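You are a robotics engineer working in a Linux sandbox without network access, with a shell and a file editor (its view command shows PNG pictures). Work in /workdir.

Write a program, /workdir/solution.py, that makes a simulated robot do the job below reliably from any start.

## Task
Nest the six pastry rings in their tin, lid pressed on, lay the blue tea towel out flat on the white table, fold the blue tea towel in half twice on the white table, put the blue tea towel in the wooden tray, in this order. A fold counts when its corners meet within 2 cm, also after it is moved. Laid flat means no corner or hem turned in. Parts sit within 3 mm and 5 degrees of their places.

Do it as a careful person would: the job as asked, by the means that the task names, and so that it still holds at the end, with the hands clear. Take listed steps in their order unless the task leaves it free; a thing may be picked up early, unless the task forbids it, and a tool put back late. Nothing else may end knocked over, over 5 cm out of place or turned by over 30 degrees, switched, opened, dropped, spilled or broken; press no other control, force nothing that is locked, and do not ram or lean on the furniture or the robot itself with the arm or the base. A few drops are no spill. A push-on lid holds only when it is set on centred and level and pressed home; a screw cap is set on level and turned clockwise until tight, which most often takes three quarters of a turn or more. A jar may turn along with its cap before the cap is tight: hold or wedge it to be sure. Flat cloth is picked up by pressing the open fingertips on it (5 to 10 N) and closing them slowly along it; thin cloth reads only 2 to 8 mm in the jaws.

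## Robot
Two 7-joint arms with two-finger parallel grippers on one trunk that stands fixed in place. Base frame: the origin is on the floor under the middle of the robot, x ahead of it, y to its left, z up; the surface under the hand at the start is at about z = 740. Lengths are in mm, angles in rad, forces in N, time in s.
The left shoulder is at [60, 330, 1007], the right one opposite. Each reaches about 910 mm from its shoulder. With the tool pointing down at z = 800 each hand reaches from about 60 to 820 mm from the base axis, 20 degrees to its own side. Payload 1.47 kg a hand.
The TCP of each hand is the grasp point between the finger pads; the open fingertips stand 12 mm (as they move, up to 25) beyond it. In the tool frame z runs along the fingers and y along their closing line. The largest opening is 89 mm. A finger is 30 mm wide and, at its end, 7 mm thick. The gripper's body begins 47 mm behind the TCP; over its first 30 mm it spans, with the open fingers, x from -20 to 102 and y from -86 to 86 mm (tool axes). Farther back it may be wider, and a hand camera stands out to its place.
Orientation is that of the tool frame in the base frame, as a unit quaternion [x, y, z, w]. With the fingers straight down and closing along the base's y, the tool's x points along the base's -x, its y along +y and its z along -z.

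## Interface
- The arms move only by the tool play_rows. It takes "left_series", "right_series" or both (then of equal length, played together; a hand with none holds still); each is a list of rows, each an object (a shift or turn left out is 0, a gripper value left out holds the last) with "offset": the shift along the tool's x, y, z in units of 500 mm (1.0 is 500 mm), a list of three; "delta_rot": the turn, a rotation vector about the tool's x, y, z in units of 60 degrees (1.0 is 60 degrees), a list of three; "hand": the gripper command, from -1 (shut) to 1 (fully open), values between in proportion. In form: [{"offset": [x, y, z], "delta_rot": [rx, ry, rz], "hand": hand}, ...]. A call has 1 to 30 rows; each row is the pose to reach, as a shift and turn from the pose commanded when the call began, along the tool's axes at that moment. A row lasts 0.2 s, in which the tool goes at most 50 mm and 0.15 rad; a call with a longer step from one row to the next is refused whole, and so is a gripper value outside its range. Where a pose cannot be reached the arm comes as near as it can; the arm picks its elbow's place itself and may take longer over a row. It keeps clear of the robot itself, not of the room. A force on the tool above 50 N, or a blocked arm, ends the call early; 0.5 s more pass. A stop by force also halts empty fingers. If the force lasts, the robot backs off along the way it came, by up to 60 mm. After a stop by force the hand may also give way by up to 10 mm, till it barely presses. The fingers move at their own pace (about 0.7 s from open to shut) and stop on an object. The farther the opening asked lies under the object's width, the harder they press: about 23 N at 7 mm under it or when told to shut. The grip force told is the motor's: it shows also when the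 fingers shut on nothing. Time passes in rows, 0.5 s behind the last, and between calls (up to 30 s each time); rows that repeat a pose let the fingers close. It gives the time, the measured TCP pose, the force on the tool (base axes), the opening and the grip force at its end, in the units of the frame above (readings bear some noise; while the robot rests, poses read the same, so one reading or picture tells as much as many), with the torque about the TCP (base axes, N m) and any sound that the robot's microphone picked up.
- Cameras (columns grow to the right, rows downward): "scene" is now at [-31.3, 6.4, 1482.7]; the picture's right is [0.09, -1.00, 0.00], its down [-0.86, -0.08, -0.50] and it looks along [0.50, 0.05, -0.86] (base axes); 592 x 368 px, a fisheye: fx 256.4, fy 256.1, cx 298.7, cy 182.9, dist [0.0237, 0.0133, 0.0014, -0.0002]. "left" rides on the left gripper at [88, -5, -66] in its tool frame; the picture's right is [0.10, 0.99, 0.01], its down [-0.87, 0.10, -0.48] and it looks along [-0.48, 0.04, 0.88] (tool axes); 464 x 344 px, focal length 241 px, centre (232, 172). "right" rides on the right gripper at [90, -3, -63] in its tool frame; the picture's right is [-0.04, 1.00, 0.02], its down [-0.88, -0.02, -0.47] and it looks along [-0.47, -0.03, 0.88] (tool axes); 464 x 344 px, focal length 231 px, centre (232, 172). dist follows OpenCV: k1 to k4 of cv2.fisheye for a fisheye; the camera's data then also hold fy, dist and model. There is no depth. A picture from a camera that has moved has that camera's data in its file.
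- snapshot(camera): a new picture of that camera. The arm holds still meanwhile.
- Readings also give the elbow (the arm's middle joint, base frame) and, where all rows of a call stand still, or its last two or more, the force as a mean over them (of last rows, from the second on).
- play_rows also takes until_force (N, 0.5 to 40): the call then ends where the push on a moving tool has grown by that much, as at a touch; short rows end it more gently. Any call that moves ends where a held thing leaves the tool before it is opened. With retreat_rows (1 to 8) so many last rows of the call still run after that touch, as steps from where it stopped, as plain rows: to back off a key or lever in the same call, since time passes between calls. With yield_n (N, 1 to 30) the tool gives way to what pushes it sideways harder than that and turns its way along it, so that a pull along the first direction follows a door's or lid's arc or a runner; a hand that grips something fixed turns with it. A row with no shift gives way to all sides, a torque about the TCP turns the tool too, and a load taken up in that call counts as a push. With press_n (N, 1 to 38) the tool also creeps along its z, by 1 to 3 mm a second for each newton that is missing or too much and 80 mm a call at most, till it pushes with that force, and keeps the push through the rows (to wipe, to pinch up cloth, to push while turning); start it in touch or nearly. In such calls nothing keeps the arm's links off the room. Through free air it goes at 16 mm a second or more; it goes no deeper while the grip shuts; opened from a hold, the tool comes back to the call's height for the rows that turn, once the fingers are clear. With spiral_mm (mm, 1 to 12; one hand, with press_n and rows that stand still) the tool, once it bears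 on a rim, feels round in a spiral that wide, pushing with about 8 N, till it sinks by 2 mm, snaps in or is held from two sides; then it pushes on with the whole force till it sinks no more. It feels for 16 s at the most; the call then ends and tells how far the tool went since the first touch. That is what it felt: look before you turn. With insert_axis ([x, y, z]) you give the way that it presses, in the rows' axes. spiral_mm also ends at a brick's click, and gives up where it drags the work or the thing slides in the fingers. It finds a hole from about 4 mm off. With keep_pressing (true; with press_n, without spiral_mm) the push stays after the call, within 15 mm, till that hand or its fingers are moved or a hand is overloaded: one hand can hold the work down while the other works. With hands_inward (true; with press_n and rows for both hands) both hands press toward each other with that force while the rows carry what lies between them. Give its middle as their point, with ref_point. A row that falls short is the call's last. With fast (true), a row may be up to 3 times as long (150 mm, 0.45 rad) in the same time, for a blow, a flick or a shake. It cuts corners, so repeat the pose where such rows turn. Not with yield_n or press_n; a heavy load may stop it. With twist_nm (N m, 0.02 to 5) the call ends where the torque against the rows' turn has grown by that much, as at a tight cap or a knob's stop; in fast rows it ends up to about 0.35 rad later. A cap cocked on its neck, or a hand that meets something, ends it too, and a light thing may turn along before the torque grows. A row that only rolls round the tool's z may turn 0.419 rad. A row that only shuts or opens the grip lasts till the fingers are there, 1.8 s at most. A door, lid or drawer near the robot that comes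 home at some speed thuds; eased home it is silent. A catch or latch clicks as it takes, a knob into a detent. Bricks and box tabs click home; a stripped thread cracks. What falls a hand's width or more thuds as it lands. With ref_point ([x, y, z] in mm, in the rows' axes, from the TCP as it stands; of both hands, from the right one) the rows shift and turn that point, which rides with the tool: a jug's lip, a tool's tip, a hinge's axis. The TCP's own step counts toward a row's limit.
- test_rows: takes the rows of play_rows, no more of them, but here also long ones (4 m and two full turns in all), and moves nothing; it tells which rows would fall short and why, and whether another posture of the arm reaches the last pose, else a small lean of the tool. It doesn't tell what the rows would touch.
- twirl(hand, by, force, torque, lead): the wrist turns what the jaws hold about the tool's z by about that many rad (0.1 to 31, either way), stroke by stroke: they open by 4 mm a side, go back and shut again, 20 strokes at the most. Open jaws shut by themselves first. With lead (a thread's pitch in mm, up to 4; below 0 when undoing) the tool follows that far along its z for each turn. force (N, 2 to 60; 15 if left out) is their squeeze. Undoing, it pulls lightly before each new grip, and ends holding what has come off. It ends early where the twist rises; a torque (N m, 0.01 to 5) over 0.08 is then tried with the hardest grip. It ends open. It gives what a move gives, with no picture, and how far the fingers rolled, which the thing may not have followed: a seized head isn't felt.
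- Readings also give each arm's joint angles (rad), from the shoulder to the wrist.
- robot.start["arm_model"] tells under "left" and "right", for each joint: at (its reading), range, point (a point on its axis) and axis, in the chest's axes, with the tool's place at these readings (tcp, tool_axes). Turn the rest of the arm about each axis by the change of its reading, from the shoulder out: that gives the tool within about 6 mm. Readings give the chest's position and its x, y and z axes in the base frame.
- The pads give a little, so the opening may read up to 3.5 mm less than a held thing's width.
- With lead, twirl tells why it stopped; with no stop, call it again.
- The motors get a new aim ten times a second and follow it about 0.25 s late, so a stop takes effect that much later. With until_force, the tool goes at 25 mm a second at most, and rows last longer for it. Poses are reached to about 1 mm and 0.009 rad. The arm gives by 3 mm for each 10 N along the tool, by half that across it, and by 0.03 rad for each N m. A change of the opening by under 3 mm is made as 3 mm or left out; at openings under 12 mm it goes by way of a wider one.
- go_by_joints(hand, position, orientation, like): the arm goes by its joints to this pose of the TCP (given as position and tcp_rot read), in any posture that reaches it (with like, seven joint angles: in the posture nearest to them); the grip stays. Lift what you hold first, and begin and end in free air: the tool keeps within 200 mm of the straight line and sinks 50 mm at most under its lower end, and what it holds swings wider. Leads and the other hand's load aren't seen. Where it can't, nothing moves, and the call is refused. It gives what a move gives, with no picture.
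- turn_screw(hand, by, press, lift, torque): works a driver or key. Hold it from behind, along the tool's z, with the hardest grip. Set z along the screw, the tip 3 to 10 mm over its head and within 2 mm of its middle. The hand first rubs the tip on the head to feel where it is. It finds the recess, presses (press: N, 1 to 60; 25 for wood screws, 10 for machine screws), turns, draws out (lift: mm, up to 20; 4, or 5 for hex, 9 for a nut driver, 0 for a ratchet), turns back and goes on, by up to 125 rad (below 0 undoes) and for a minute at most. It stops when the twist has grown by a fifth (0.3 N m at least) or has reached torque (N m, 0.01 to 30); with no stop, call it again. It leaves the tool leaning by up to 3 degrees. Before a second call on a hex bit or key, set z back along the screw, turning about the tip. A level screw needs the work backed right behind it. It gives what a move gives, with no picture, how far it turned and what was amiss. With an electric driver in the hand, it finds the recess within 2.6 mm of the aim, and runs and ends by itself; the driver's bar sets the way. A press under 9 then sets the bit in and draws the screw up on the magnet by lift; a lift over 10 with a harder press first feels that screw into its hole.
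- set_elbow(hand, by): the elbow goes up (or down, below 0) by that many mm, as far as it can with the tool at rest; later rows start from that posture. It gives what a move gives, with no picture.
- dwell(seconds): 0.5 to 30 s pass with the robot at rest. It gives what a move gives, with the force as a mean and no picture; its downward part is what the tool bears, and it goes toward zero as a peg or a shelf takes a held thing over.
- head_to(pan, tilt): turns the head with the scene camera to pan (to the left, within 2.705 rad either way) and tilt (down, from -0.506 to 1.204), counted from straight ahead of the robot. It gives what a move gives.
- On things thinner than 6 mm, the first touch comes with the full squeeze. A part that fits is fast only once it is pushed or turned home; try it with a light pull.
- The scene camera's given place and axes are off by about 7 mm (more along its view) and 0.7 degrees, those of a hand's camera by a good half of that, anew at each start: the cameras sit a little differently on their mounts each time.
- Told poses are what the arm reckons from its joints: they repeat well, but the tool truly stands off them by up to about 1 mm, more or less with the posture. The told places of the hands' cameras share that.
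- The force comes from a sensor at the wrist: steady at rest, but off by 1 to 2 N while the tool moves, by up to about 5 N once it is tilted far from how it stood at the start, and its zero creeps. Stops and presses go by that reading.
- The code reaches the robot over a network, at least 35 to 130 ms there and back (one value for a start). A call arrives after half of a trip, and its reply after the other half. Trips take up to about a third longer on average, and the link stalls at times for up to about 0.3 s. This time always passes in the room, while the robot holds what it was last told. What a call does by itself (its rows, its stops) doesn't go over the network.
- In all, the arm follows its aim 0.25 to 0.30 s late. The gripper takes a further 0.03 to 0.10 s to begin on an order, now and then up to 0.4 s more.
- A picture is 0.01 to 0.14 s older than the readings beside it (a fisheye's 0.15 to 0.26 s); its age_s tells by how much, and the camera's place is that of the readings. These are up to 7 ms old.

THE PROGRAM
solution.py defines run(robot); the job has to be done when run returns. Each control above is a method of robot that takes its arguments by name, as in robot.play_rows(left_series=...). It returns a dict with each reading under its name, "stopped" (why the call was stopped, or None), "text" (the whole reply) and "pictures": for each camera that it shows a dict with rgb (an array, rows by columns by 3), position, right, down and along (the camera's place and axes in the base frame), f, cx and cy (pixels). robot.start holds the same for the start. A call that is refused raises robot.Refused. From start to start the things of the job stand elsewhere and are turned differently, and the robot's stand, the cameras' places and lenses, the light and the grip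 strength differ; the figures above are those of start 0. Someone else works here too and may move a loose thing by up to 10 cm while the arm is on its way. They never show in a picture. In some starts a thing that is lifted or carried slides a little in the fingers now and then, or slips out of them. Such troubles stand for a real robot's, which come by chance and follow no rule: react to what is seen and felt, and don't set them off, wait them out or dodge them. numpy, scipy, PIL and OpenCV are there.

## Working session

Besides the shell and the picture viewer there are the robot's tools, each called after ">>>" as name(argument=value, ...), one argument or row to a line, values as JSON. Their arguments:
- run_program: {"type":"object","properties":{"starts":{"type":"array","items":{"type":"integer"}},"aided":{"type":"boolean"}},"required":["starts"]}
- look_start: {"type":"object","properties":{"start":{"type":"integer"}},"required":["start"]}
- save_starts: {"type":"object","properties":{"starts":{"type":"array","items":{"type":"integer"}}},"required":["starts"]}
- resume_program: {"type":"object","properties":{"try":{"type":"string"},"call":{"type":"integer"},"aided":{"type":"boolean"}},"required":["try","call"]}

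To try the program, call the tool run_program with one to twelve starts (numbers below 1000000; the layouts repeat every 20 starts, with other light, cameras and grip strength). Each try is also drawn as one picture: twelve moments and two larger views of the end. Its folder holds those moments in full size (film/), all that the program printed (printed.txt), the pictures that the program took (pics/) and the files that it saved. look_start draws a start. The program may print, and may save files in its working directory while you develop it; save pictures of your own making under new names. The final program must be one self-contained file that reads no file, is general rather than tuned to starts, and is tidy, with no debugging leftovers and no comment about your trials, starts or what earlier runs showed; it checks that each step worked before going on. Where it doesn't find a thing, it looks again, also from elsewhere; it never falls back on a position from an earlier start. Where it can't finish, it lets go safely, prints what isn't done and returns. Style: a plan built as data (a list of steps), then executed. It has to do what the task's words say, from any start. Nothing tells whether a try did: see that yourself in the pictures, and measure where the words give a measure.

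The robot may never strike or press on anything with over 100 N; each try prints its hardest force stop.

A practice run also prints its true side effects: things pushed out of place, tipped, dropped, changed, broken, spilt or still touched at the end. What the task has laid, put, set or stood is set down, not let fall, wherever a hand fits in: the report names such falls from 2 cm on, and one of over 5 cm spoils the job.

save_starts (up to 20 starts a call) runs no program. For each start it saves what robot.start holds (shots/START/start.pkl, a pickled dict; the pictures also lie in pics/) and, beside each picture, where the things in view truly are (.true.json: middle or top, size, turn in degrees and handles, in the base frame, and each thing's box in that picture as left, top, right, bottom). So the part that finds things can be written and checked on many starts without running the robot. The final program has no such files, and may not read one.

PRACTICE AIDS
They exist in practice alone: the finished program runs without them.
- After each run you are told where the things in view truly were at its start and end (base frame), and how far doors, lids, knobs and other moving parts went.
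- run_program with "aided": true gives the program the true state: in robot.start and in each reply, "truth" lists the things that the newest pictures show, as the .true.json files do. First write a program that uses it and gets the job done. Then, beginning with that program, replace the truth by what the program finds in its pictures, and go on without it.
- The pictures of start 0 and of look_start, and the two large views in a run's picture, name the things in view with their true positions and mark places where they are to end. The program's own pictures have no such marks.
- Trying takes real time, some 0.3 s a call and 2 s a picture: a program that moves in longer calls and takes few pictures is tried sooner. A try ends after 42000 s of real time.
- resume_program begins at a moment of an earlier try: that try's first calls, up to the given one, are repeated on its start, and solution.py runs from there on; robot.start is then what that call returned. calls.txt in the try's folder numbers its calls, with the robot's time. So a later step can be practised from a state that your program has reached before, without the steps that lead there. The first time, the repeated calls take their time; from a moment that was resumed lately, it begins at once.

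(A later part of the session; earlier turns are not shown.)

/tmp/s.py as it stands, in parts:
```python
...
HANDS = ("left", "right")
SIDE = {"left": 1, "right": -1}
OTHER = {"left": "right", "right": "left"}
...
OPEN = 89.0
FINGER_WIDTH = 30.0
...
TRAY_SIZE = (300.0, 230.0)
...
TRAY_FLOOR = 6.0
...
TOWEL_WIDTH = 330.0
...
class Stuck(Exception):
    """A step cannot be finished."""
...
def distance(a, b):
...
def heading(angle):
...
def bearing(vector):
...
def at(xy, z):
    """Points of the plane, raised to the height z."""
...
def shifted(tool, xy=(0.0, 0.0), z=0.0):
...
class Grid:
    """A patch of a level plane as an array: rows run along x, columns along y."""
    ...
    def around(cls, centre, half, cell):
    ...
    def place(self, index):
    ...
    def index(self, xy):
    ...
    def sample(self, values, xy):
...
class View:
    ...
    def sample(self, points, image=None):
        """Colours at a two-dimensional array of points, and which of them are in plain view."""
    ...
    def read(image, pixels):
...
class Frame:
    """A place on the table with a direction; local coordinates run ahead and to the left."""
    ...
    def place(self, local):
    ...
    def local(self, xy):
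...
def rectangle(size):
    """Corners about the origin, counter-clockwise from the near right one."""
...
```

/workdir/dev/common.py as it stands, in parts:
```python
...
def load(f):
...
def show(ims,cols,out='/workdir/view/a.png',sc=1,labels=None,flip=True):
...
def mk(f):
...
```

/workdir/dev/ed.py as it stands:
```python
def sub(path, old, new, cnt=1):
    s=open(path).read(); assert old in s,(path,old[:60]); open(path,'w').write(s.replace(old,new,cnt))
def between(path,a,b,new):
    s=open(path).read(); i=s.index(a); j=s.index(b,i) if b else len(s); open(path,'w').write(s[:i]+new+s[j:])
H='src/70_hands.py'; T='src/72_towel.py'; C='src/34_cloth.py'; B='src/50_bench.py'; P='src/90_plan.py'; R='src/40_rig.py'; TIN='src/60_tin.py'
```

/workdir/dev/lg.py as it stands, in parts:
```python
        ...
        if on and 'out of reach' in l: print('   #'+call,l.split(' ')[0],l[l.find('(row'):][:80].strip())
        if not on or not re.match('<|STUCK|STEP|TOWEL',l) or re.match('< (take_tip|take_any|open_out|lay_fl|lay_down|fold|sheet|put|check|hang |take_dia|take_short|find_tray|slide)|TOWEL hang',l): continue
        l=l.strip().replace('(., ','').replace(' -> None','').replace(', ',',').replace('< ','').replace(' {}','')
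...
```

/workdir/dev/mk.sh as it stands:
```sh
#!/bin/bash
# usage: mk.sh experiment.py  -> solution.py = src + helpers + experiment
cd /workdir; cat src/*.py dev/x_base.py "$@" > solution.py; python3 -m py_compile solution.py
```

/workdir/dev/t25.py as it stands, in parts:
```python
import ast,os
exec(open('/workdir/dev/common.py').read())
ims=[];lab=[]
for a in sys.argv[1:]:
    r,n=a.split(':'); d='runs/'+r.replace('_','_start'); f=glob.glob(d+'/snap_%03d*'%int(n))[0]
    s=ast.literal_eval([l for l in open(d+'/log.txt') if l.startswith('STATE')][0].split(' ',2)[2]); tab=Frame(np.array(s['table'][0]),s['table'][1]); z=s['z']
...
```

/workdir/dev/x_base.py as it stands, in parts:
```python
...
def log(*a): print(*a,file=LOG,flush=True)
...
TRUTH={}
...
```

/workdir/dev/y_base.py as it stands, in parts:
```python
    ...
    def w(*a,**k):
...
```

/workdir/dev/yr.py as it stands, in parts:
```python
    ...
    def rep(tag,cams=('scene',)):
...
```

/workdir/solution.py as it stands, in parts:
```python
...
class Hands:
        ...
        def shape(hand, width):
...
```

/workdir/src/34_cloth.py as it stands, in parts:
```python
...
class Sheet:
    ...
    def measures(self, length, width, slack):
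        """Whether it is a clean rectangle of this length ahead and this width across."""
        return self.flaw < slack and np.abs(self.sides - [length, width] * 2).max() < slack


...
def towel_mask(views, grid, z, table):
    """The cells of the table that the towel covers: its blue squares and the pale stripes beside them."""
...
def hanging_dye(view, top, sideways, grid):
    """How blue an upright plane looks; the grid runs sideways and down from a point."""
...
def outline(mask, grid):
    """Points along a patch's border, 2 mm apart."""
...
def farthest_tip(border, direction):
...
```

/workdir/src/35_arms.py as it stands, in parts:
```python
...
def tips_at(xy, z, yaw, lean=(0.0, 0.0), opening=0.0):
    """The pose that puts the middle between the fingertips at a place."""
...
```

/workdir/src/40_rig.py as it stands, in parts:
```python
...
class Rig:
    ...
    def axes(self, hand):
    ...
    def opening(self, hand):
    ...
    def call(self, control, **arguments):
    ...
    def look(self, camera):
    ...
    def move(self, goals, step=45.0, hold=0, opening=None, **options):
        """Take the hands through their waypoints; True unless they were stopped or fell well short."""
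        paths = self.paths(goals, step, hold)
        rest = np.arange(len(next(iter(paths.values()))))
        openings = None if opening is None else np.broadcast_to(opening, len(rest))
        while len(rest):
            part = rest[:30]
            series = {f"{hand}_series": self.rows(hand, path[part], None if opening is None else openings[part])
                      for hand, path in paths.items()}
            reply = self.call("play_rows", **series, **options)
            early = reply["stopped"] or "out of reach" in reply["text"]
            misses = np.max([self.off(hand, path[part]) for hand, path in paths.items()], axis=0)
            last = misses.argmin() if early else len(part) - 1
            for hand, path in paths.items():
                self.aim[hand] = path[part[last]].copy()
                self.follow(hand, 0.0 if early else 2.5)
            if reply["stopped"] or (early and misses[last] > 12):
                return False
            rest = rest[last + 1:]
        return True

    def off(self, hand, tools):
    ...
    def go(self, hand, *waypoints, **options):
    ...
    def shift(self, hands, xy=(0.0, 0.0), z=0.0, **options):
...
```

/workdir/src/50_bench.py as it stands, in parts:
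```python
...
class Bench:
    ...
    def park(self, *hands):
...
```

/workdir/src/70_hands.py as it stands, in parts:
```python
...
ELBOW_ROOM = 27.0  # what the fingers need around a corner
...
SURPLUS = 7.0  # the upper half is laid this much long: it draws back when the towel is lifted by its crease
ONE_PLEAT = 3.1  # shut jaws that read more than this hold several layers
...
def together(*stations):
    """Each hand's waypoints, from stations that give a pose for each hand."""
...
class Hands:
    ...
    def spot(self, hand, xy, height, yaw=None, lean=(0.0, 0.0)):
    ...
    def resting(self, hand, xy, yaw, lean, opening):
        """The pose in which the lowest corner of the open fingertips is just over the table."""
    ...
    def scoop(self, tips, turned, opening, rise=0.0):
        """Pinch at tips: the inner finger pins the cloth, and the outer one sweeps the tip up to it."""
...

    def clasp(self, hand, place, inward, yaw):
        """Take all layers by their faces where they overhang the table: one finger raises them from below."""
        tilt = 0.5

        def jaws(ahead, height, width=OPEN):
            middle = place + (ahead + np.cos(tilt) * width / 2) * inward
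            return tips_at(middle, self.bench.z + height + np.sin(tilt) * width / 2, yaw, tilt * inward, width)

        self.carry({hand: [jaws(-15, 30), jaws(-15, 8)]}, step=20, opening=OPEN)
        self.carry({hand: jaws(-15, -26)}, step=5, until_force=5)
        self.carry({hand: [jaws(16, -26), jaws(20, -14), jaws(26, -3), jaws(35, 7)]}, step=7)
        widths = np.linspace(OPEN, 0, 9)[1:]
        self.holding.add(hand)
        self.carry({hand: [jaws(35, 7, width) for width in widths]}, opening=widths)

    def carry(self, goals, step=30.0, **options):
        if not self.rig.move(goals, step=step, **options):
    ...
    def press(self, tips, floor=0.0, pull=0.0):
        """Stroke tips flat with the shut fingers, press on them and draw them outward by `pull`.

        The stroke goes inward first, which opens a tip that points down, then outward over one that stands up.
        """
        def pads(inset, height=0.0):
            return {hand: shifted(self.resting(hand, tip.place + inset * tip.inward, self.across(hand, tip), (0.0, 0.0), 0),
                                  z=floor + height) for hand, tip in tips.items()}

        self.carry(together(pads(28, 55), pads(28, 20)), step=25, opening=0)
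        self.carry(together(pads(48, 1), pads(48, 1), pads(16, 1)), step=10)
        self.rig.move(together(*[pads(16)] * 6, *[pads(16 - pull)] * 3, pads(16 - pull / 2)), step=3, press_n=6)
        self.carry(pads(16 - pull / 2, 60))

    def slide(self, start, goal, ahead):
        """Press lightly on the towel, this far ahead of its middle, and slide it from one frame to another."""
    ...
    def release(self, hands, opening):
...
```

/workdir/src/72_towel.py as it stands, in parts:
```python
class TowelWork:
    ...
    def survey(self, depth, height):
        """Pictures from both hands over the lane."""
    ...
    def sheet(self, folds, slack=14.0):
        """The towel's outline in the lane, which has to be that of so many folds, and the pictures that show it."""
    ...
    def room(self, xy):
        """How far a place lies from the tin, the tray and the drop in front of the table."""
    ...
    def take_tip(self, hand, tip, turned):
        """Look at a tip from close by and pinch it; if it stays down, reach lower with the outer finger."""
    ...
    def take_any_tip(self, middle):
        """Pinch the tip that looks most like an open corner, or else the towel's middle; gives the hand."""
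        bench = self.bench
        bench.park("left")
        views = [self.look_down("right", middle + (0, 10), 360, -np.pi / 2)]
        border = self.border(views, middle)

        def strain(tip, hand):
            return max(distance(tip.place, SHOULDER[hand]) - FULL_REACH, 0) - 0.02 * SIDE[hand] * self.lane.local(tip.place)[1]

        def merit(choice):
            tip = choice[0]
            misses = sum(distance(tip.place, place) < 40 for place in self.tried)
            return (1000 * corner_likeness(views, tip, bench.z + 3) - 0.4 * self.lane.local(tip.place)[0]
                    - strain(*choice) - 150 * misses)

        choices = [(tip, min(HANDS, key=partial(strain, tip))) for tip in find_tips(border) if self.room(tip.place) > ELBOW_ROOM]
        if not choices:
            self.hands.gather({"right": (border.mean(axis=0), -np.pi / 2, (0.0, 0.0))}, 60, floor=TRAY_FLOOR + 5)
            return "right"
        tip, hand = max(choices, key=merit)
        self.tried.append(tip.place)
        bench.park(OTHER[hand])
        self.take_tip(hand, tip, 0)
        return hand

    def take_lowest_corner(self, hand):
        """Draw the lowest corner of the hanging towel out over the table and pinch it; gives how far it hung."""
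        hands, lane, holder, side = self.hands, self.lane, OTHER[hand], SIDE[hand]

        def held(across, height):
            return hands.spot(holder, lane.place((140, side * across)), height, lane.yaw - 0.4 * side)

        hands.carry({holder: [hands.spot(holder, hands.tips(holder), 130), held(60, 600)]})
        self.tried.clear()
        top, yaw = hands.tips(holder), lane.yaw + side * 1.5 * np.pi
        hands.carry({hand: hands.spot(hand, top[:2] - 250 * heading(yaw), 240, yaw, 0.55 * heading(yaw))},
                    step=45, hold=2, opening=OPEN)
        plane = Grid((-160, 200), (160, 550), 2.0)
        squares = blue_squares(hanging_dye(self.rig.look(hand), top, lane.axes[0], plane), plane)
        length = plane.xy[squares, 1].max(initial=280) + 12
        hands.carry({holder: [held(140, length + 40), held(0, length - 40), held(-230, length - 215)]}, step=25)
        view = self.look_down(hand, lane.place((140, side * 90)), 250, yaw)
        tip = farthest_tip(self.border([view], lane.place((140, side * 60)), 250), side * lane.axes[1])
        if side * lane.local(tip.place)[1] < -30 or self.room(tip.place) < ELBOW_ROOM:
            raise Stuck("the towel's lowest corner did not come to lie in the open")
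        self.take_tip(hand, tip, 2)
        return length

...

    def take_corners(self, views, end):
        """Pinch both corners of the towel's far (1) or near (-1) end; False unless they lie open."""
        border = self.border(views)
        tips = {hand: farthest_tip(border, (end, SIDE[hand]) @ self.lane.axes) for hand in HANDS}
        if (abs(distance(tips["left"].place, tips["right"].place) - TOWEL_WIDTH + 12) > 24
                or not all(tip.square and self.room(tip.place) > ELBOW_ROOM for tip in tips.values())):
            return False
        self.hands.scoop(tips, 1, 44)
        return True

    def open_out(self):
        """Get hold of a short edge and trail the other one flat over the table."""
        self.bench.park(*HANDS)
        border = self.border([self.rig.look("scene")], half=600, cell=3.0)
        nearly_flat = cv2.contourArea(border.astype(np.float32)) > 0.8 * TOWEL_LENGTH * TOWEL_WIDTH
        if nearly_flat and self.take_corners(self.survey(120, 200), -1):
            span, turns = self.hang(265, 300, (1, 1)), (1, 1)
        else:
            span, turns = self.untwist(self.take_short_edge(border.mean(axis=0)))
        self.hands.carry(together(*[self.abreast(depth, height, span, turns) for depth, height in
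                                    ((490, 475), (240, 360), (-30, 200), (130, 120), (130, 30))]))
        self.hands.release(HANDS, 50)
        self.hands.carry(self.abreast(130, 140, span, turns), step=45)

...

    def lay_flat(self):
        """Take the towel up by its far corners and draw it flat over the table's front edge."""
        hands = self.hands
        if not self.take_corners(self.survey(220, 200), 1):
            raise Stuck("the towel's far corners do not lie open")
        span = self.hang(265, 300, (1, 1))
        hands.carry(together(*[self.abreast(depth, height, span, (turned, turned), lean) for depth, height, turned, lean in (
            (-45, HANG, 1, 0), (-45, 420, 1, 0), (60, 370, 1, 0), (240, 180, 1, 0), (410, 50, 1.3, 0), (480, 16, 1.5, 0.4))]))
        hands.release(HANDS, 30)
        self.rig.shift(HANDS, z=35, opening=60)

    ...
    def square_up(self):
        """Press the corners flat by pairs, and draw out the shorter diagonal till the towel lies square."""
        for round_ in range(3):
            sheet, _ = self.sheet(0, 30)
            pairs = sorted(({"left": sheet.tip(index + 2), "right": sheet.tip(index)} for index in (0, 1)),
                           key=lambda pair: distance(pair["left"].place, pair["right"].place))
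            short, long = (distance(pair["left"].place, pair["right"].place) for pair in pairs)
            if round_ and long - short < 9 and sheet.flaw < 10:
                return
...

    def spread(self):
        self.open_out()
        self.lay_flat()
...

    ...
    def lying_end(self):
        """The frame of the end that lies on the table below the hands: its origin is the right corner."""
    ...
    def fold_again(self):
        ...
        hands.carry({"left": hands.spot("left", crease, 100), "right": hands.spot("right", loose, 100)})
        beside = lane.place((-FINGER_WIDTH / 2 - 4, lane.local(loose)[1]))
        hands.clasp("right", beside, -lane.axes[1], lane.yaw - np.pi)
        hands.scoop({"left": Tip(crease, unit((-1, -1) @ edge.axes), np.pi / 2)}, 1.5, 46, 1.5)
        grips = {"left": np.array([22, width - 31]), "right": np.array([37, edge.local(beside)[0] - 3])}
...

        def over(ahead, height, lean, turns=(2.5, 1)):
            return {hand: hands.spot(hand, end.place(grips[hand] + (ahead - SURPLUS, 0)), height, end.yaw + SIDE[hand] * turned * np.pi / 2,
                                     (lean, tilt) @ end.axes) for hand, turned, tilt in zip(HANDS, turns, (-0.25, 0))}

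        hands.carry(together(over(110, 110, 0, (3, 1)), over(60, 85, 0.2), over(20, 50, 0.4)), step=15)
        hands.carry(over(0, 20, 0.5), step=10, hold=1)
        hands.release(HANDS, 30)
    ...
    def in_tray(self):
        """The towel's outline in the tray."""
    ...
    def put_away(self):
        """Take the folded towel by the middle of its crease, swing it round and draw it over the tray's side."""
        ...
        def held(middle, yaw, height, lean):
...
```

View /workdir/view/a.png

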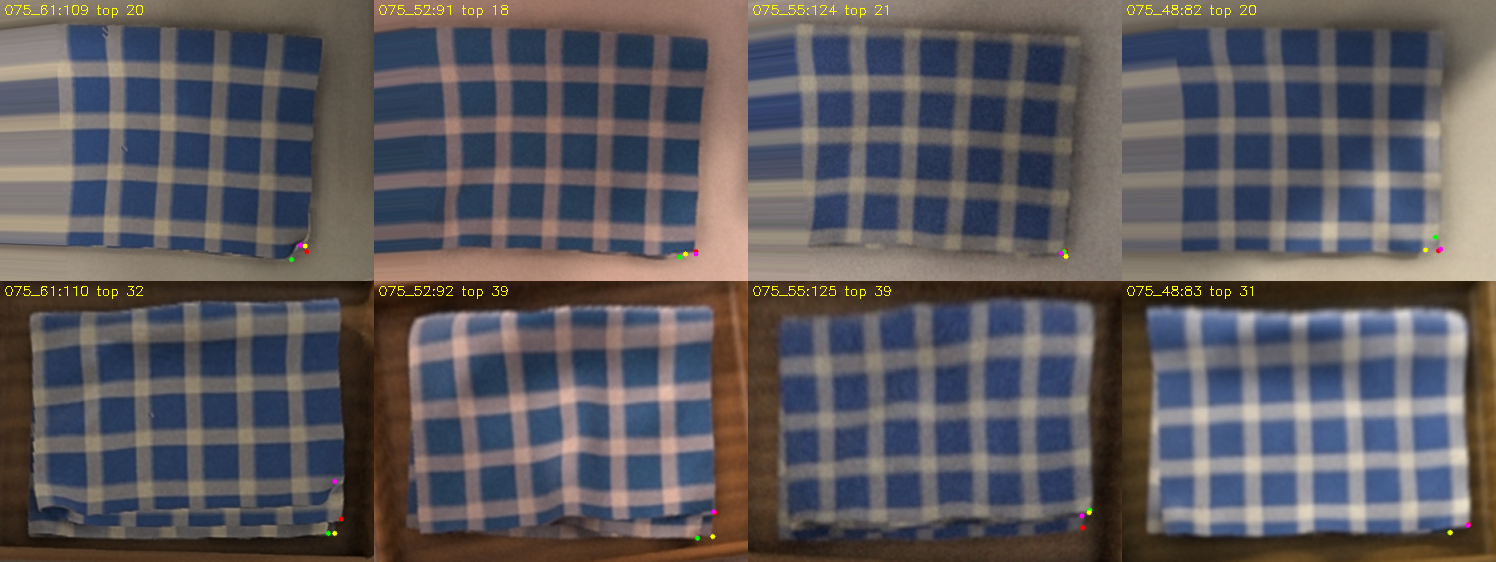

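```bash
cd /workdir && sed -n '/def put_away/,/def let_go/p' runs/063_start8/solution.py | tail -16; grep -A3 "STEP put the towel" runs/075_start52/log.txt | cut -c1-100 | head -3; grep -E "^  #29[3-4] " runs/075_start52/log.txt | cut -c1-260;  grep -B1 -A2 -E "^  #(30[3-7]) " runs/075_start52/log.txt | grep -E "until" | cut -c1-260
```

```text
        hands.scoop({"right": crease}, 2, 56, 4.0)
        hands.carry({"right": [hands.spot("right", tray.place((0, across)), TRAY_FLOOR + height, tray.yaw - np.pi, -lean * tray.axes[1])
                               for across, height, lean in ((180, 85, 0.2), (130, 90, 0.2), (80, 85, 0.2), (30, 70, 0.2),
                                                            (-15, 50, 0.3), (-45, 18, 0.4))]}, step=8)
        hands.release(["right"], 30)
        self.rig.shift(["right"], z=35, opening=60)
        sheet = self.folded_at(0, TRAY_FLOOR)
        for index in (3, 2):
            hands.press({"right": sheet.tip(index)}, floor=TRAY_FLOOR + 9)

    def check_put_away(self):
        sheet = self.folded_at(0, TRAY_FLOOR)
        if not sheet.measures(TOWEL_LENGTH / 2, TOWEL_WIDTH / 2, 16) or self.bench.off_tray(sheet.corners).max() > 0:
            raise Stuck("the towel does not lie folded in the tray")

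    def let_go(self):
STEP put the towel in the tray call 328 min 27
  #329 play 16  t=601 real 2.7    ('l', [249.8, 481.4, 1077.7], [0.4, -1.2, -0.9], 88.9) ('r', [247.
  #330 go_b 0 {'hand': 'right', 'position': [247.6, -484.6, 1074.6]} t=603 real 1.1    ('r', [248.1,
  #293 play 7 {'until_force': 5} t=516 real 1.0 l changed by as much as was asked; the commanded pose now lies on the    ('r', [349.8, -1.3, 772.5], [0.0, -1.3, 1.6], 89.3)
  #294 play 18  t=522 real 4.2    ('l', [250.1, 482.5, 1077.3], [0.2, -1.0, -0.3], 88.9) ('r', [248.8, -482.5, 1075.8], [0.3, -0.3, 0.1], 88.9)
  #306 play 7 {'until_force': 5} t=547 real 1.6    ('r', [348.3, -3.1, 751.4], [-0.1, -0.8, 0.6], 88.9)
```

```bash
cd /workdir && python3 - <<'E'
import pickle,glob
for p in ('075_start55/snap_074','075_start61/snap_049','075_start51/snap_129','075_start61/snap_097','075_start61/snap_101'):
    n=pickle.load(open(glob.glob('runs/'+p+'*')[0],'rb'))['now']; print(p,[(n[h+'_position'],n[h+'_elbow']) for h in('left','right')], n['left_joint angles'])
E
cat > dev/t26.py <<'E'
import ast,os
exec(open('/workdir/dev/common.py').read())
ims=[];lab=[]
for a in sys.argv[1:]:
    r,n=a.split(':'); d='runs/'+r.replace('_','_start'); fs=[glob.glob(d+'/snap_%03d*'%(int(n)-k))[0] for k in (1,0)]
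    s=ast.literal_eval([l for l in open(d+'/log.txt') if l.startswith('STATE')][0].split(' ',2)[2]); tab=Frame(np.array(s['table'][0]),s['table'][1]); z=s['z']
    tray=Frame(np.array(s['tray'][0]),s['tray'][1]); left=tab.local(s['tin'])[1]-37; right=tab.local(tray.place(rectangle(TRAY_SIZE)))[:,1].max()
    lane=Frame(tab.place((0,max((left+right)/2,left-220))),tab.yaw)
    V=[mk(f)[0] for f in fs]; g=Grid.around(lane.place((250,0)),380,1.5); bd=outline(towel_mask(V,g,z+3,tab),g)
    G=Grid((-30,-260),(float(os.environ.get('D',380)),260),1.1); P=at(lane.place(G.xy),z+3); A,B=[v.sample(P)[0] for v in V]
    im=np.where((G.xy[...,1]>0)[...,None],A,B).clip(0,255).astype(np.uint8).copy()
    for p in G.index(lane.local(bd))[::2]: cv2.circle(im,(int(p[1]),int(p[0])),1,(255,0,0),-1)
    if 'open_out' in fs[0] or 'lay_flat' in fs[0]:
        T={h:farthest_tip(bd,(1,SIDE[h])@lane.axes) for h in HANDS}
        print(a,'span %d'%distance(T['left'].place,T['right'].place),[(lane.local(t.place).round().tolist(),round(t.angle,2),int(min(distance(t.place,s['tin'])-37,(np.abs(tray.local(t.place))-[150,115]).max()))) for t in T.values()])
    ims.append(im); lab.append(a)
show(ims,int(os.environ.get('C',3)),labels=lab)
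E
python3 dev/t26.py 075_50:65 075_61:56 075_51:136 075_51:156 075_51:183 075_65:77
```

```text
075_start55/snap_074 [([570.4, 237.3, 881.4], [173.1, 85.9, 1133.9]), ([428.5, 39.5, 1008.9], [138.0, -272.0, 1288.0])] [-1.81, -1.129, 1.545, 1.883, 1.143, 1.468, -0.534]
075_start61/snap_049 [([572.6, 178.5, 890.2], [211.1, 359.2, 1262.2]), ([399.1, 8.3, 1015.4], [97.9, -291.9, 1299.9])] [-0.44, 0.405, 0.815, 1.888, -0.349, 0.995, -0.052]
075_start51/snap_129 [([624.9, 170.6, 881.8], [208.1, 167.9, 1207.2]), ([478.5, -9.9, 1009.1], [146.8, -279.1, 1286.9])] [-2.11, -0.724, 2.145, 1.618, 0.646, 1.169, -0.173]
075_start61/snap_097 [([406.6, 102.3, 932.0], [24.9, 277.9, 1298.3]), ([383.1, -165.7, 931.5], [-21.9, -293.9, 1291.1])] [-0.36, -0.304, 0.756, 2.41, 0.677, 0.958, -1.672]
075_start61/snap_101 [([406.8, 101.3, 932.7], [36.0, 307.9, 1302.9]), ([383.4, -164.4, 934.8], [-20.0, -307.9, 1293.0])] [-0.014, -0.244, 0.435, 2.424, 0.571, 0.897, -1.587]
075_50:65 span 258 [([274.0, 91.0], 1.49, 129), ([291.0, -167.0], 1.61, 92)]
075_61:56 span 321 [([326.0, 101.0], 1.59, 132), ([296.0, -219.0], 1.64, 14)]
075_51:136 span 323 [([274.0, 151.0], 1.61, 42), ([281.0, -173.0], 1.59, 24)]
075_51:156 span 324 [([280.0, 180.0], 1.6, 22), ([286.0, -144.0], 1.59, 52)]
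075_51:183 span 367 [([169.0, 140.0], 1.68, 68), ([127.0, -225.0], 1.36, -8)]
```

View /workdir/view/a.png

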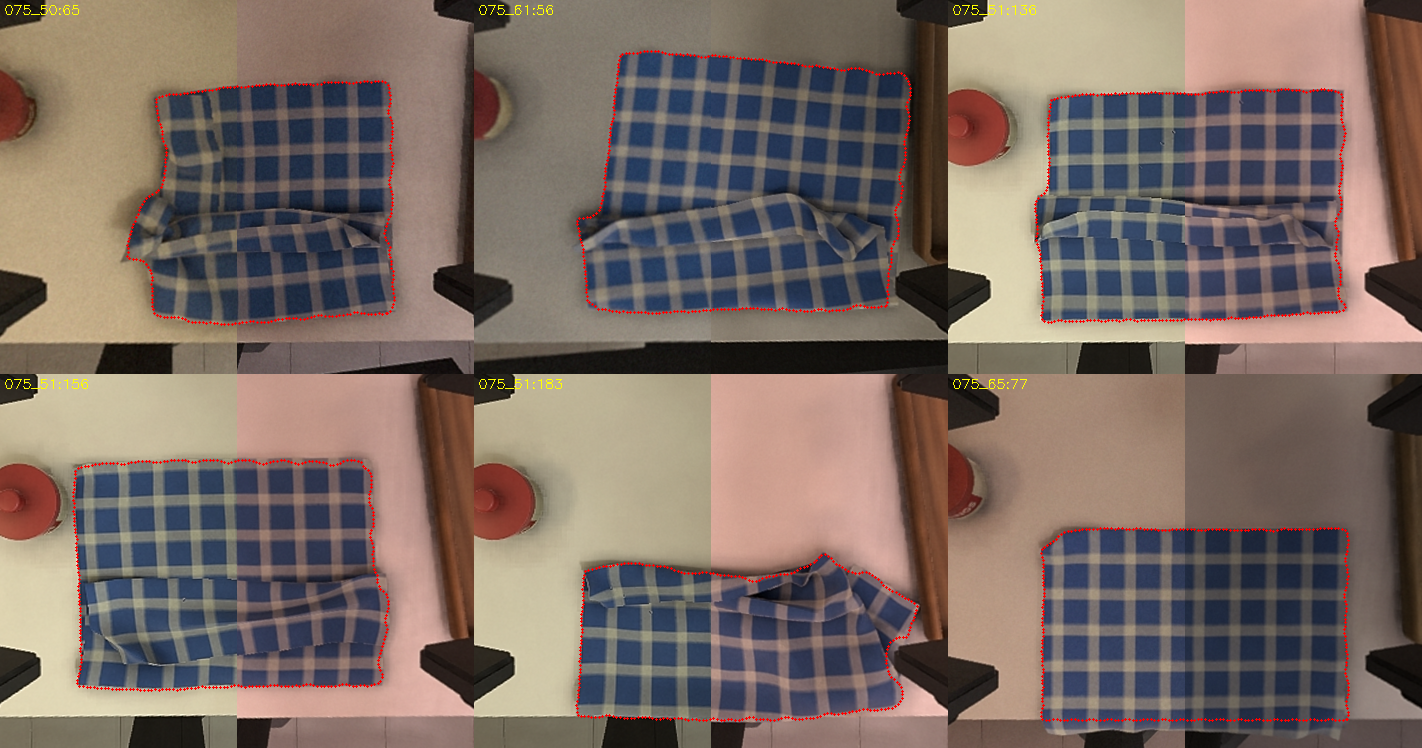

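```bash
cd /workdir && rm -rf src_bak075 && cp -r src src_bak075 && python3 - <<'E'
exec(open('dev/ed.py').read())
# elbows
sub(R,'''        while len(rest):
            part = rest[:30]''','''        elbows_raised = False
        while len(rest):
            part = rest[:30]''')
sub(R,'''            if reply["stopped"] or (early and misses[last] > 12):
                return False
            rest = rest[last + 1:]
        return True
''','''            short = early and misses[last] > 12
            if reply["stopped"] or (short and elbows_raised):
                return False
            if short:
                self.raise_elbows()
                elbows_raised = True
            rest = rest[last if short else last + 1:]
        return True

    def raise_elbows(self):
        """Elbows that have sunk inward get in the other arm's way."""
        for hand in HANDS:
            with suppress(Stuck):
                self.call("set_elbow", hand=hand, by=200)
''')
# clasp
between(H,'''    def clasp(self''','''        self.carry({hand: [jaws(16, -26)''','''    def clasp(self, hand, place, inward, yaw):
        """Take all layers by their faces where they overhang the table, raising them with one finger; gives the place."""
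        tilt = 0.5

        def jaws(ahead, height, width=OPEN):
            middle = place + (ahead + np.cos(tilt) * width / 2) * inward
            return tips_at(middle, self.bench.z + height + np.sin(tilt) * width / 2, yaw, tilt * inward, width)

        self.carry({hand: jaws(-15, 30)}, step=20, opening=OPEN)
        for place in place + np.arange(0, 9, 2)[:, None] * heading(yaw):
            self.carry({hand: jaws(-15, 8)}, step=20)
            if self.rig.go(hand, jaws(-15, -26), step=5, until_force=5):
                break
        else:
            raise Stuck("the finger did not get past the table's edge")
''')
sub(H,'''        self.carry({hand: [jaws(35, 7, width) for width in widths]}, opening=widths)
''','''        self.carry({hand: [jaws(35, 7, width) for width in widths]}, opening=widths)
        return place
''')
sub(T,'''        beside = lane.place((-FINGER_WIDTH / 2 - 4, lane.local(loose)[1]))
        hands.clasp("right", beside, -lane.axes[1], lane.yaw - np.pi)
''','''        beside = hands.clasp("right", lane.place((-FINGER_WIDTH / 2 - 4, lane.local(loose)[1])), -lane.axes[1], lane.yaw - np.pi)
''')
# press: outward stroke only, well above flat cloth
between(H,'''        """Stroke tips flat''','''        def pads(''','''        """Stroke outward over tips with the shut fingers, press on them and draw them outward by `pull`."""
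''')
sub(H,'''        self.carry(together(pads(28, 55), pads(28, 20)), step=25, opening=0)
        self.carry(together(pads(48, 1), pads(48, 1), pads(16, 1)), step=10)
        self.rig.move(together(*[pads(16)] * 6,''','''        self.carry(together(pads(48, 55), pads(48, 20)), step=25, opening=0)
        self.carry(together(pads(48, 6), pads(48, 6), pads(16, 6)), step=10)
        self.rig.move(together(*[pads(16)] * 7,''')
between(T,'''            sheet, _ = self.sheet(0, 30)
            pairs''','''    def spread(self)''','''            sheet, _ = self.sheet(0, 16)
            pairs = sorted(({"left": sheet.tip(index + 2), "right": sheet.tip(index)} for index in (0, 1)),
                           key=lambda pair: distance(pair["left"].place, pair["right"].place))
            short, long = (distance(pair["left"].place, pair["right"].place) for pair in pairs)
            if not round_:
                self.hands.press(pairs[1])
            elif long - short < 9:
                return
            self.hands.press(pairs[0], pull=min(0.4 * (long - short), 9))

''')
sub(C,"return self.flaw < slack and","return self.flaw < slack + 5 and")
# cramped corners
between(T,'''    def take_corners(self''','''    def open_out(self)''','''    def take_corners(self, depth, end):
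        """Pinch both corners of the towel's far (1) or near (-1) end, sliding it clear first; False unless they lie open."""
        for needed in (ELBOW_ROOM, ELBOW_ROOM, ELBOW_ROOM - 5):
            border = self.border(self.survey(depth, 200))
            tips = {hand: farthest_tip(border, (end, SIDE[hand]) @ self.lane.axes) for hand in HANDS}
            left, right = (tips[hand].place for hand in HANDS)
            if abs(distance(left, right) - TOWEL_WIDTH + 12) > 24 or not all(tip.square for tip in tips.values()):
                break
            if min(self.room(left), self.room(right)) > needed:
                self.hands.scoop(tips, 1, 44)
                return True
            start = Frame((left + right) / 2, bearing(left - right) - np.pi / 2)
            aside = np.clip(-self.lane.local(start.origin)[1], -40, 40)
            self.hands.slide(start, Frame(start.place((30, aside)), self.lane.yaw), -40 * end)
        return False

''')
sub(T,"self.take_corners(self.survey(120, 200), -1)","self.take_corners(120, -1)")
sub(T,"self.take_corners(self.survey(220, 200), 1)","self.take_corners(220, 1)")
# free hand goes aside while the holder rises
between(T,'''        hands.carry({holder: [hands.spot(holder, hands.tips(holder), 130), held(60, 600)]})''','''        plane = Grid((-160, 200)''','''        aside, yaw = lane.place((140, side * 310)), lane.yaw + side * 1.5 * np.pi
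        hands.carry({holder: [hands.spot(holder, hands.tips(holder), 130), held(60, 600)],
                     hand: [hands.spot(hand, lane.place((200, side * 350)), 240),
                            hands.spot(hand, aside, 240, yaw, 0.55 * heading(yaw))]})
        self.tried.clear()
        hands.release([hand], OPEN)
''')
sub(T,"hanging_dye(self.rig.look(hand), top, lane.axes[0], plane)","hanging_dye(self.rig.look(hand), hands.tips(holder), lane.axes[0], plane)")
# single layer first
between(T,'''        tip, hand = max(choices, key=merit)''','''    def take_lowest_corner''','''        for spare in range(min(len(choices), 3))[::-1]:
            tip, hand = max(choices, key=merit)
            self.tried.append(tip.place)
            bench.park(OTHER[hand])
            self.take_tip(hand, tip, 0)
            if self.rig.opening(hand) < ONE_PLEAT or not spare:
                return hand
            self.rig.shift([hand], z=-12)
            self.hands.release([hand], 52)
            self.rig.shift([hand], z=70)

''')
sub(T,'"""Pinch the tip that looks most like an open corner, or else','"""Pinch a tip, if possible an open corner of one layer, or else')
sub(T,"- strain(*choice) - 150 * misses)","- strain(*choice) - 400 * misses)")
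# second look at the lying end
sub(T,'''        hands.carry(together(over(110, 110, 0, (3, 1)), over(60, 85, 0.2), over(20, 50, 0.4)), step=15)
''','''        hands.carry(over(100, 110, 0, (3, 1)), step=15, hold=1)
        end = self.lying_end()
        hands.carry(together(over(60, 85, 0.2), over(20, 50, 0.4)), step=15)
''')
sub(T,"(ahead - SURPLUS, 0)","(ahead - SURPLUS, 4)")
E
cat > dev/z23.py <<'E'
def gaps(c): return 'gaps '+' '.join('%d%d:%d'%(i,j,distance(c[i],c[j])) for i in range(4) for j in range(i))+' top %d'%(TRUTH['blue tea towel']['top_z']-Z)
def exp(b,w):
    global Z; Z=b.z
    rig,hands,lane=b.rig,w.hands,w.lane
    print(gaps(rep('start')))
    w.put_away(); s=w.in_tray(); print(gaps(rep('tray put',('right',))))
    crease=Frame((s.corners[0]+s.corners[1])/2,bearing(s.corners[1]-s.corners[0]))
    for along,inset in ((0,40),(-55,40),(55,40),(0,20)):
        def pad(h): return {'right':shifted(hands.resting('right',crease.place((along,inset)),crease.yaw-np.pi/2,(0,0),60),z=TRAY_FLOOR+h)}
        hands.carry(together(pad(55),pad(5)),step=15,opening=60)
        rig.move(together(*[pad(5)]*7),press_n=6); hands.carry(pad(55))
        w.in_tray(); print(gaps(rep('tray %d %d'%(along,inset),('right',))))
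E
bash dev/mkx.sh runs/051_start8 dev/z23.py
```

```text
(no output)
```

>>> resume_program(
  try="058_start8",
  call=337,
  aided=true,
)

```text
start 8: the program ran to its end; ended at 721 s after 46 calls; force stops 0; side effects: none; picture: runs/076_start8/film.png
truly, at the start (base frame, mm): smallest pastry ring middle [474.0, 29.0, 749.0], turned -151.0 degrees; very small pastry ring middle [306.0, 112.0, 749.0], turned 53.0 degrees; small pastry ring middle [300.0, -129.0, 749.0], turned 176.0 degrees; medium pastry ring middle [362.0, 27.0, 749.0], turned 71.0 degrees; large pastry ring middle [490.0, -241.0, 749.0], turned -107.0 degrees; largest pastry ring middle [308.0, -233.0, 749.0], turned 128.0 degrees; tin lid middle [352.0, 178.0, 748.0], turned 179.0 degrees; blue tea towel middle [499.0, -67.0, 759.0], its own corners [[614.0, 8.0, 740.0], [578.0, -75.0, 742.0], [382.0, -146.0, 735.0], [582.0, -14.0, 783.0]], 16% lying open; white table top [566.0, 264.0, 734.0], turned -90.0 degrees; linen tray top [441.0, -435.0, 740.0], turned -87.0 degrees; ring tin middle [479.0, 169.0, 753.0], turned -139.0 degrees; green t-shirt middle [456.0, 444.0, 763.0], its own corners (two of the hem, then the upper outer ends) [[508.0, 386.0, 736.0], [419.0, 423.0, 736.0], [519.0, 503.0, 736.0], [503.0, 461.0, 771.0]], the middle of its top edge [492.0, 469.0, 764.0], 22% lying open; wooden tray middle [441.0, -435.0, 749.0], turned -87.0 degrees
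truly, at the end (base frame, mm): tin lid middle [481.0, 170.0, 779.0], turned 179.0 degrees; blue tea towel middle [439.0, -432.0, 744.0], its own corners [[321.0, -378.0, 754.0], [322.0, -354.0, 747.0], [327.0, -346.0, 745.0], [324.0, -374.0, 753.0]], 27% lying open; white table top [566.0, 264.0, 734.0], turned -90.0 degrees; linen tray top [441.0, -435.0, 740.0], turned -87.0 degrees; wooden tray middle [441.0, -435.0, 749.0], turned -87.0 degrees; green t-shirt middle [456.0, 444.0, 763.0], its own corners (two of the hem, then the upper outer ends) [[508.0, 386.0, 736.0], [419.0, 423.0, 736.0], [519.0, 503.0, 736.0], [503.0, 461.0, 771.0]], the middle of its top edge [492.0, 469.0, 764.0], 22% lying open
start #2 s2 91,-103,13 95,-104,5 83,-99,1 96,-103,11 
gaps 10:9 20:14 21:13 30:5 31:6 32:16 top 25
tray put #22 s8 97,-284,18 97,-268,12 102,-259,10 99,-286,16 
gaps 10:17 20:26 21:10 30:3 31:18 32:27 top 25
tray 0 40 #28 s10 97,-285,18 98,-268,12 102,-259,10 99,-286,16 
gaps 10:18 20:27 21:10 30:2 31:18 32:27 top 24
tray -55 40 #34 s12 97,-285,18 98,-268,12 102,-259,10 99,-286,16 
gaps 10:18 20:27 21:10 30:3 31:18 32:27 top 23
tray 55 40 #40 s14 97,-284,18 98,-267,12 102,-259,10 99,-286,16 
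gaps 10:18 20:27 21:10 30:3 31:18 32:27 top 23
tray 0 20 #46 s16 96,-291,19 97,-267,12 102,-259,10 99,-287,18 
gaps 10:25 20:33 21:9 30:5 31:20 32:29 top 23
```

```bash
cd /workdir && ls runs/076_start8 | grep snap | head -9 | tr '\n' ' '; C=3 python3 dev/t25.py 076_8:6 076_8:8 076_8:14
```

```text
snap_001_scene_first.pkl snap_002_scene_start.pkl snap_003_scene_find_tray.pkl snap_004_right_find_tray.pkl snap_005_left_sheet.pkl snap_006_right_sheet.pkl snap_007_right_.pkl snap_008_right_trayput.pkl snap_009_right_.pkl 
```

View /workdir/view/a.png

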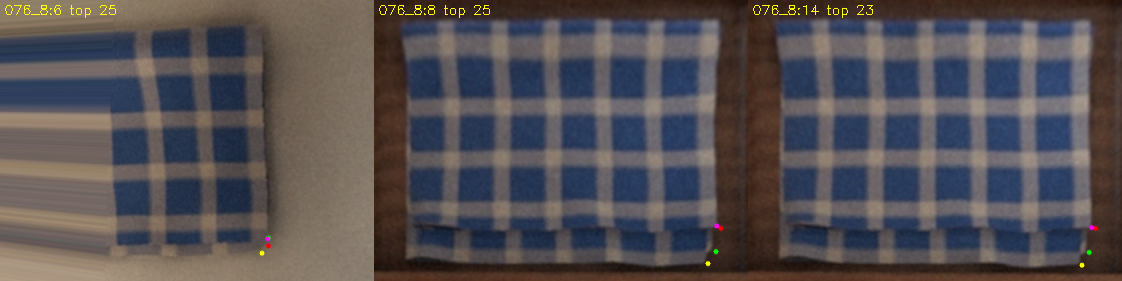

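```bash
cd /workdir && grep "^< scoop" runs/076_start8/log.txt | cut -c1-150; cat > dev/z24.py <<'E'
def gaps(c): return 'gaps '+' '.join('%d%d:%d'%(i,j,distance(c[i],c[j])) for i in range(4) for j in range(i))+' top %d'%(TRUTH['blue tea towel']['top_z']-Z)
def exp(b,w):
    global Z; Z=b.z
    rig,hands,lane=b.rig,w.hands,w.lane
    _,right,left,_=w.sheet(2)[0].corners; b.park('left')
    crease=Frame((left+right)/2,bearing(left-right)-np.pi/2)
    for along in (0,-82,82):
        def pad(h): return {'right':shifted(hands.resting('right',crease.place((-14,along)),crease.yaw-np.pi,(0,0),36),z=h)}
        hands.carry(together(pad(45),pad(5)),step=20,opening=36)
        rig.move(together(*[pad(5)]*8),press_n=10); hands.carry(pad(45))
        print(gaps(rep('crease %d'%along)))
    w.put_away(); s=w.in_tray(); print(gaps(rep('tray put',('right',))))
E
bash dev/mkx.sh runs/051_start8 dev/z24.py
```

```text
< scoop (., {right:Tip([481.5, -72.8] to-180 a3.14)}, 1, 56, 4.00) -> None (88.50, 4.20)
```

>>> resume_program(
  try="058_start8",
  call=337,
  aided=true,
)

```text
start 8: the program ran to its end; ended at 706 s after 37 calls; force stops 0; side effects: none; picture: runs/077_start8/film.png
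truly, at the start (base frame, mm): smallest pastry ring middle [474.0, 29.0, 749.0], turned -151.0 degrees; very small pastry ring middle [306.0, 112.0, 749.0], turned 53.0 degrees; small pastry ring middle [300.0, -129.0, 749.0], turned 176.0 degrees; medium pastry ring middle [362.0, 27.0, 749.0], turned 71.0 degrees; large pastry ring middle [490.0, -241.0, 749.0], turned -107.0 degrees; largest pastry ring middle [308.0, -233.0, 749.0], turned 128.0 degrees; tin lid middle [352.0, 178.0, 748.0], turned 179.0 degrees; blue tea towel middle [499.0, -67.0, 759.0], its own corners [[614.0, 8.0, 740.0], [578.0, -75.0, 742.0], [382.0, -146.0, 735.0], [582.0, -14.0, 783.0]], 16% lying open; white table top [566.0, 264.0, 734.0], turned -90.0 degrees; linen tray top [441.0, -435.0, 740.0], turned -87.0 degrees; ring tin middle [479.0, 169.0, 753.0], turned -139.0 degrees; green t-shirt middle [456.0, 444.0, 763.0], its own corners (two of the hem, then the upper outer ends) [[508.0, 386.0, 736.0], [419.0, 423.0, 736.0], [519.0, 503.0, 736.0], [503.0, 461.0, 771.0]], the middle of its top edge [492.0, 469.0, 764.0], 22% lying open; wooden tray middle [441.0, -435.0, 749.0], turned -87.0 degrees
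truly, at the end (base frame, mm): tin lid middle [481.0, 170.0, 779.0], turned 179.0 degrees; blue tea towel middle [438.0, -415.0, 747.0], its own corners [[325.0, -362.0, 755.0], [324.0, -340.0, 759.0], [330.0, -333.0, 767.0], [325.0, -351.0, 762.0]], 26% lying open; white table top [566.0, 264.0, 734.0], turned -90.0 degrees; linen tray top [441.0, -435.0, 740.0], turned -87.0 degrees; wooden tray middle [441.0, -435.0, 749.0], turned -87.0 degrees; green t-shirt middle [456.0, 444.0, 763.0], its own corners (two of the hem, then the upper outer ends) [[508.0, 386.0, 736.0], [419.0, 423.0, 736.0], [519.0, 503.0, 736.0], [503.0, 461.0, 771.0]], the middle of its top edge [492.0, 469.0, 764.0], 22% lying open
crease 0 #10 s4 94,-104,13 95,-104,5 84,-99,1 98,-104,11 
gaps 10:8 20:16 21:12 30:4 31:6 32:17 top 25
crease -82 #14 s5 94,-104,13 95,-104,5 84,-99,1 97,-104,11 
gaps 10:8 20:16 21:12 30:3 31:6 32:17 top 25
crease 82 #18 s6 94,-104,14 96,-104,5 84,-99,1 98,-104,12 
gaps 10:9 20:17 21:13 30:4 31:7 32:18 top 25
tray put #37 s12 100,-275,20 99,-253,24 105,-246,32 100,-264,27 
gaps 10:22 20:31 21:12 30:13 31:11 32:19 top 34
```

```bash
cd /workdir && grep "^< scoop" runs/077_start8/log.txt | cut -c1-150; C=3 python3 dev/t25.py 077_8:3 077_8:10 077_8:12
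```

```text
< scoop (., {right:Tip([482.8, -71.0] to-179 a3.14)}, 1, 56, 4.00) -> None (88.50, 13.70)
```

View /workdir/view/a.png

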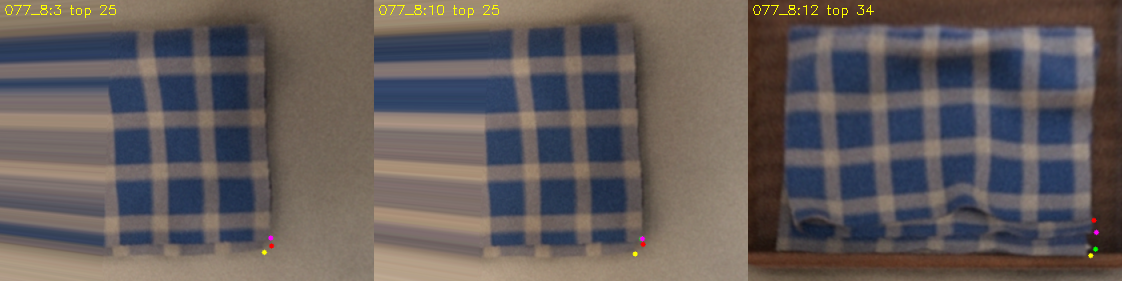

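```bash
cd /workdir; sed -n '/^def exp/,/^def run/p' runs/059_start8/solution.py | cut -c1-220 | head -24; python3 dev/pm.py view/a.png 0.8 4 runs/059_start8/snap_00[89]* runs/059_start8/snap_01[012]* runs/060_start8/snap_00[234]*
```

```text
def exp(b,w):
    for n in ('clasp','release','press'):
        def mk(f,n=n):
            def g(self,*a,**k):
                if n=='release': rep('before'+n,('right',))
                r=f(self,*a,**k); rep(n,('right',)); return r
            return g
        setattr(Hands,n,mk(getattr(Hands,n)))
    try: w.put_away(); w.check_put_away(); rep('away',())
    except Stuck as e: print(e); rep('stuck'); w.let_go()
    rig=b.rig; b.park('left')
    for y in (-80,-20,40,100,160):
        rig.go('right',pose((260,y),900,-np.pi)); o=[]
        for x in (160,175,190,205):
            r=rig.robot.test_rows(right_series=rig.rows('right',[tips_at((x,y-24),750+h,-np.pi,(0,-0.5),OPEN) for h in (75,0)])); o.append('ok' if 'short' not in r['text'] else r['text'][:60])
        print(y,o)
    print(r['text'][:300])
def run(robot):
```

View /workdir/view/a.png

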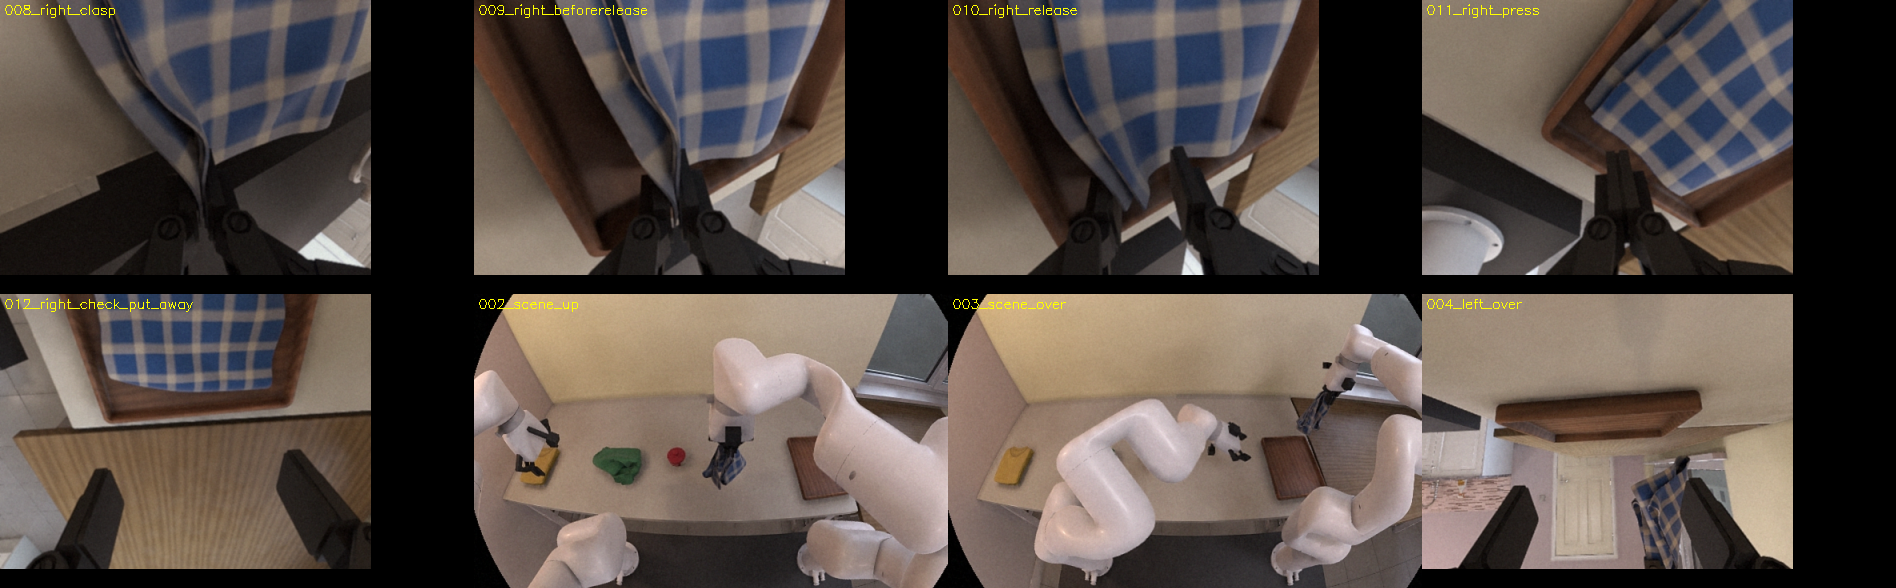

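```bash
cd /workdir && sed -n '/def put_away/,/def check_put/p' runs/059_start8/solution.py; tail -7 runs/059_start8/printed.txt | cut -c1-250 | head -5; ls runs/059_start8/film | tail -3; python3 -c "
import cv2
im=cv2.imread('runs/059_start8/film.png'); print(im.shape); h=im.shape[0]; cv2.imwrite('view/a.png',cv2.resize(im[int(h*0.58):],None,fx=0.7,fy=0.7,interpolation=cv2.INTER_AREA))"; grep -c "out of reach" runs/059_start8/log.txt; grep "^< fit_sheet" runs/059_start8/log.txt | tail -1 | cut -c1-260
```

```text
    def put_away(self):
        """Take the folded towel by its four loose corners and trail it into the tray."""
        bench, hands, lane = self.bench, self.hands, self.lane
        corners = np.roll(self.sheet(2)[0].corners, -1, axis=0)
        bench.park("left")
        corners = self.slide_to_edge(corners, 50, {"right": (0, -np.pi)}, 80)
        bench.find_tray()
        hands.carry({"right": hands.spot("right", corners.mean(axis=0), 130, lane.yaw - np.pi)}, step=45)
        self.clasp_overhang(corners[3])
        tray = bench.tray
        corner = tray.place((-TOWEL_LENGTH / 4, TOWEL_WIDTH / 4))

        def over(back, height, lean=0.0):
            place = corner + (8, -37) @ tray.axes + back * unit(tray.origin - corner)
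            return hands.spot("right", place, TRAY_FLOOR + height, tray.yaw - np.pi, -lean * tray.axes[1])

        hands.carry({"right": hands.spot("right", corners.mean(axis=0), 290)}, step=20)
        hands.carry({"right": [over(235, 290), over(235, 230), over(195, 185), over(90, 80, 0.2), over(25, 42, 0.4)]}, step=20)
        hands.carry({"right": over(0, 20, 0.5)}, step=10, hold=1)
        hands.release(["right"], 30)
        hands.carry({"right": shifted(over(0, 50, 0.5), 25 * tray.axes[1])}, opening=70)
        hands.carry({"right": over(20, 110)})
        hands.press({"right": Tip(corner, unit((1, -1) @ tray.axes), np.pi / 2)}, floor=TRAY_FLOOR + 9)

    def check_put_away(self):
stuck #39 s13 99,-260,17 95,-267,11 101,-250,6 97,-263,16 
-80 ['right hand would fall short: row 2 (row 2: the arm would mee', 'right hand would fall short: row 2 (row 2: the arm would mee', 'ok', 'ok']
-20 ['right hand would fall short: row 2 (row 2: the arm would mee', 'right hand would fall short: row 2 (row 2: the arm would mee', 'ok', 'ok']
40 ['right hand would fall short: row 2 (row 2: the arm would mee', 'right hand would fall short: row 2 (row 2: the arm would mee', 'ok', 'ok']
100 ['right hand would fall short: row 2 (row 2: the arm would mee', 'right hand would fall short: row 2 (row 2: the arm would mee', 'ok', 'ok']
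09_696s.png
10_707s.png
11_720s.png
(1000, 1280, 3)
0
< fit_sheet (array(367, 2), 0.06) -> Sheet([[314, -499], [571, -517], [562, -389], [323, -380]] sides[257, 128, 238, 119] flaw18.8) TOWEL [[324, -348, 752], [320, -355, 746], [326, -338, 741], [322, -351, 751]] open 0.24
```

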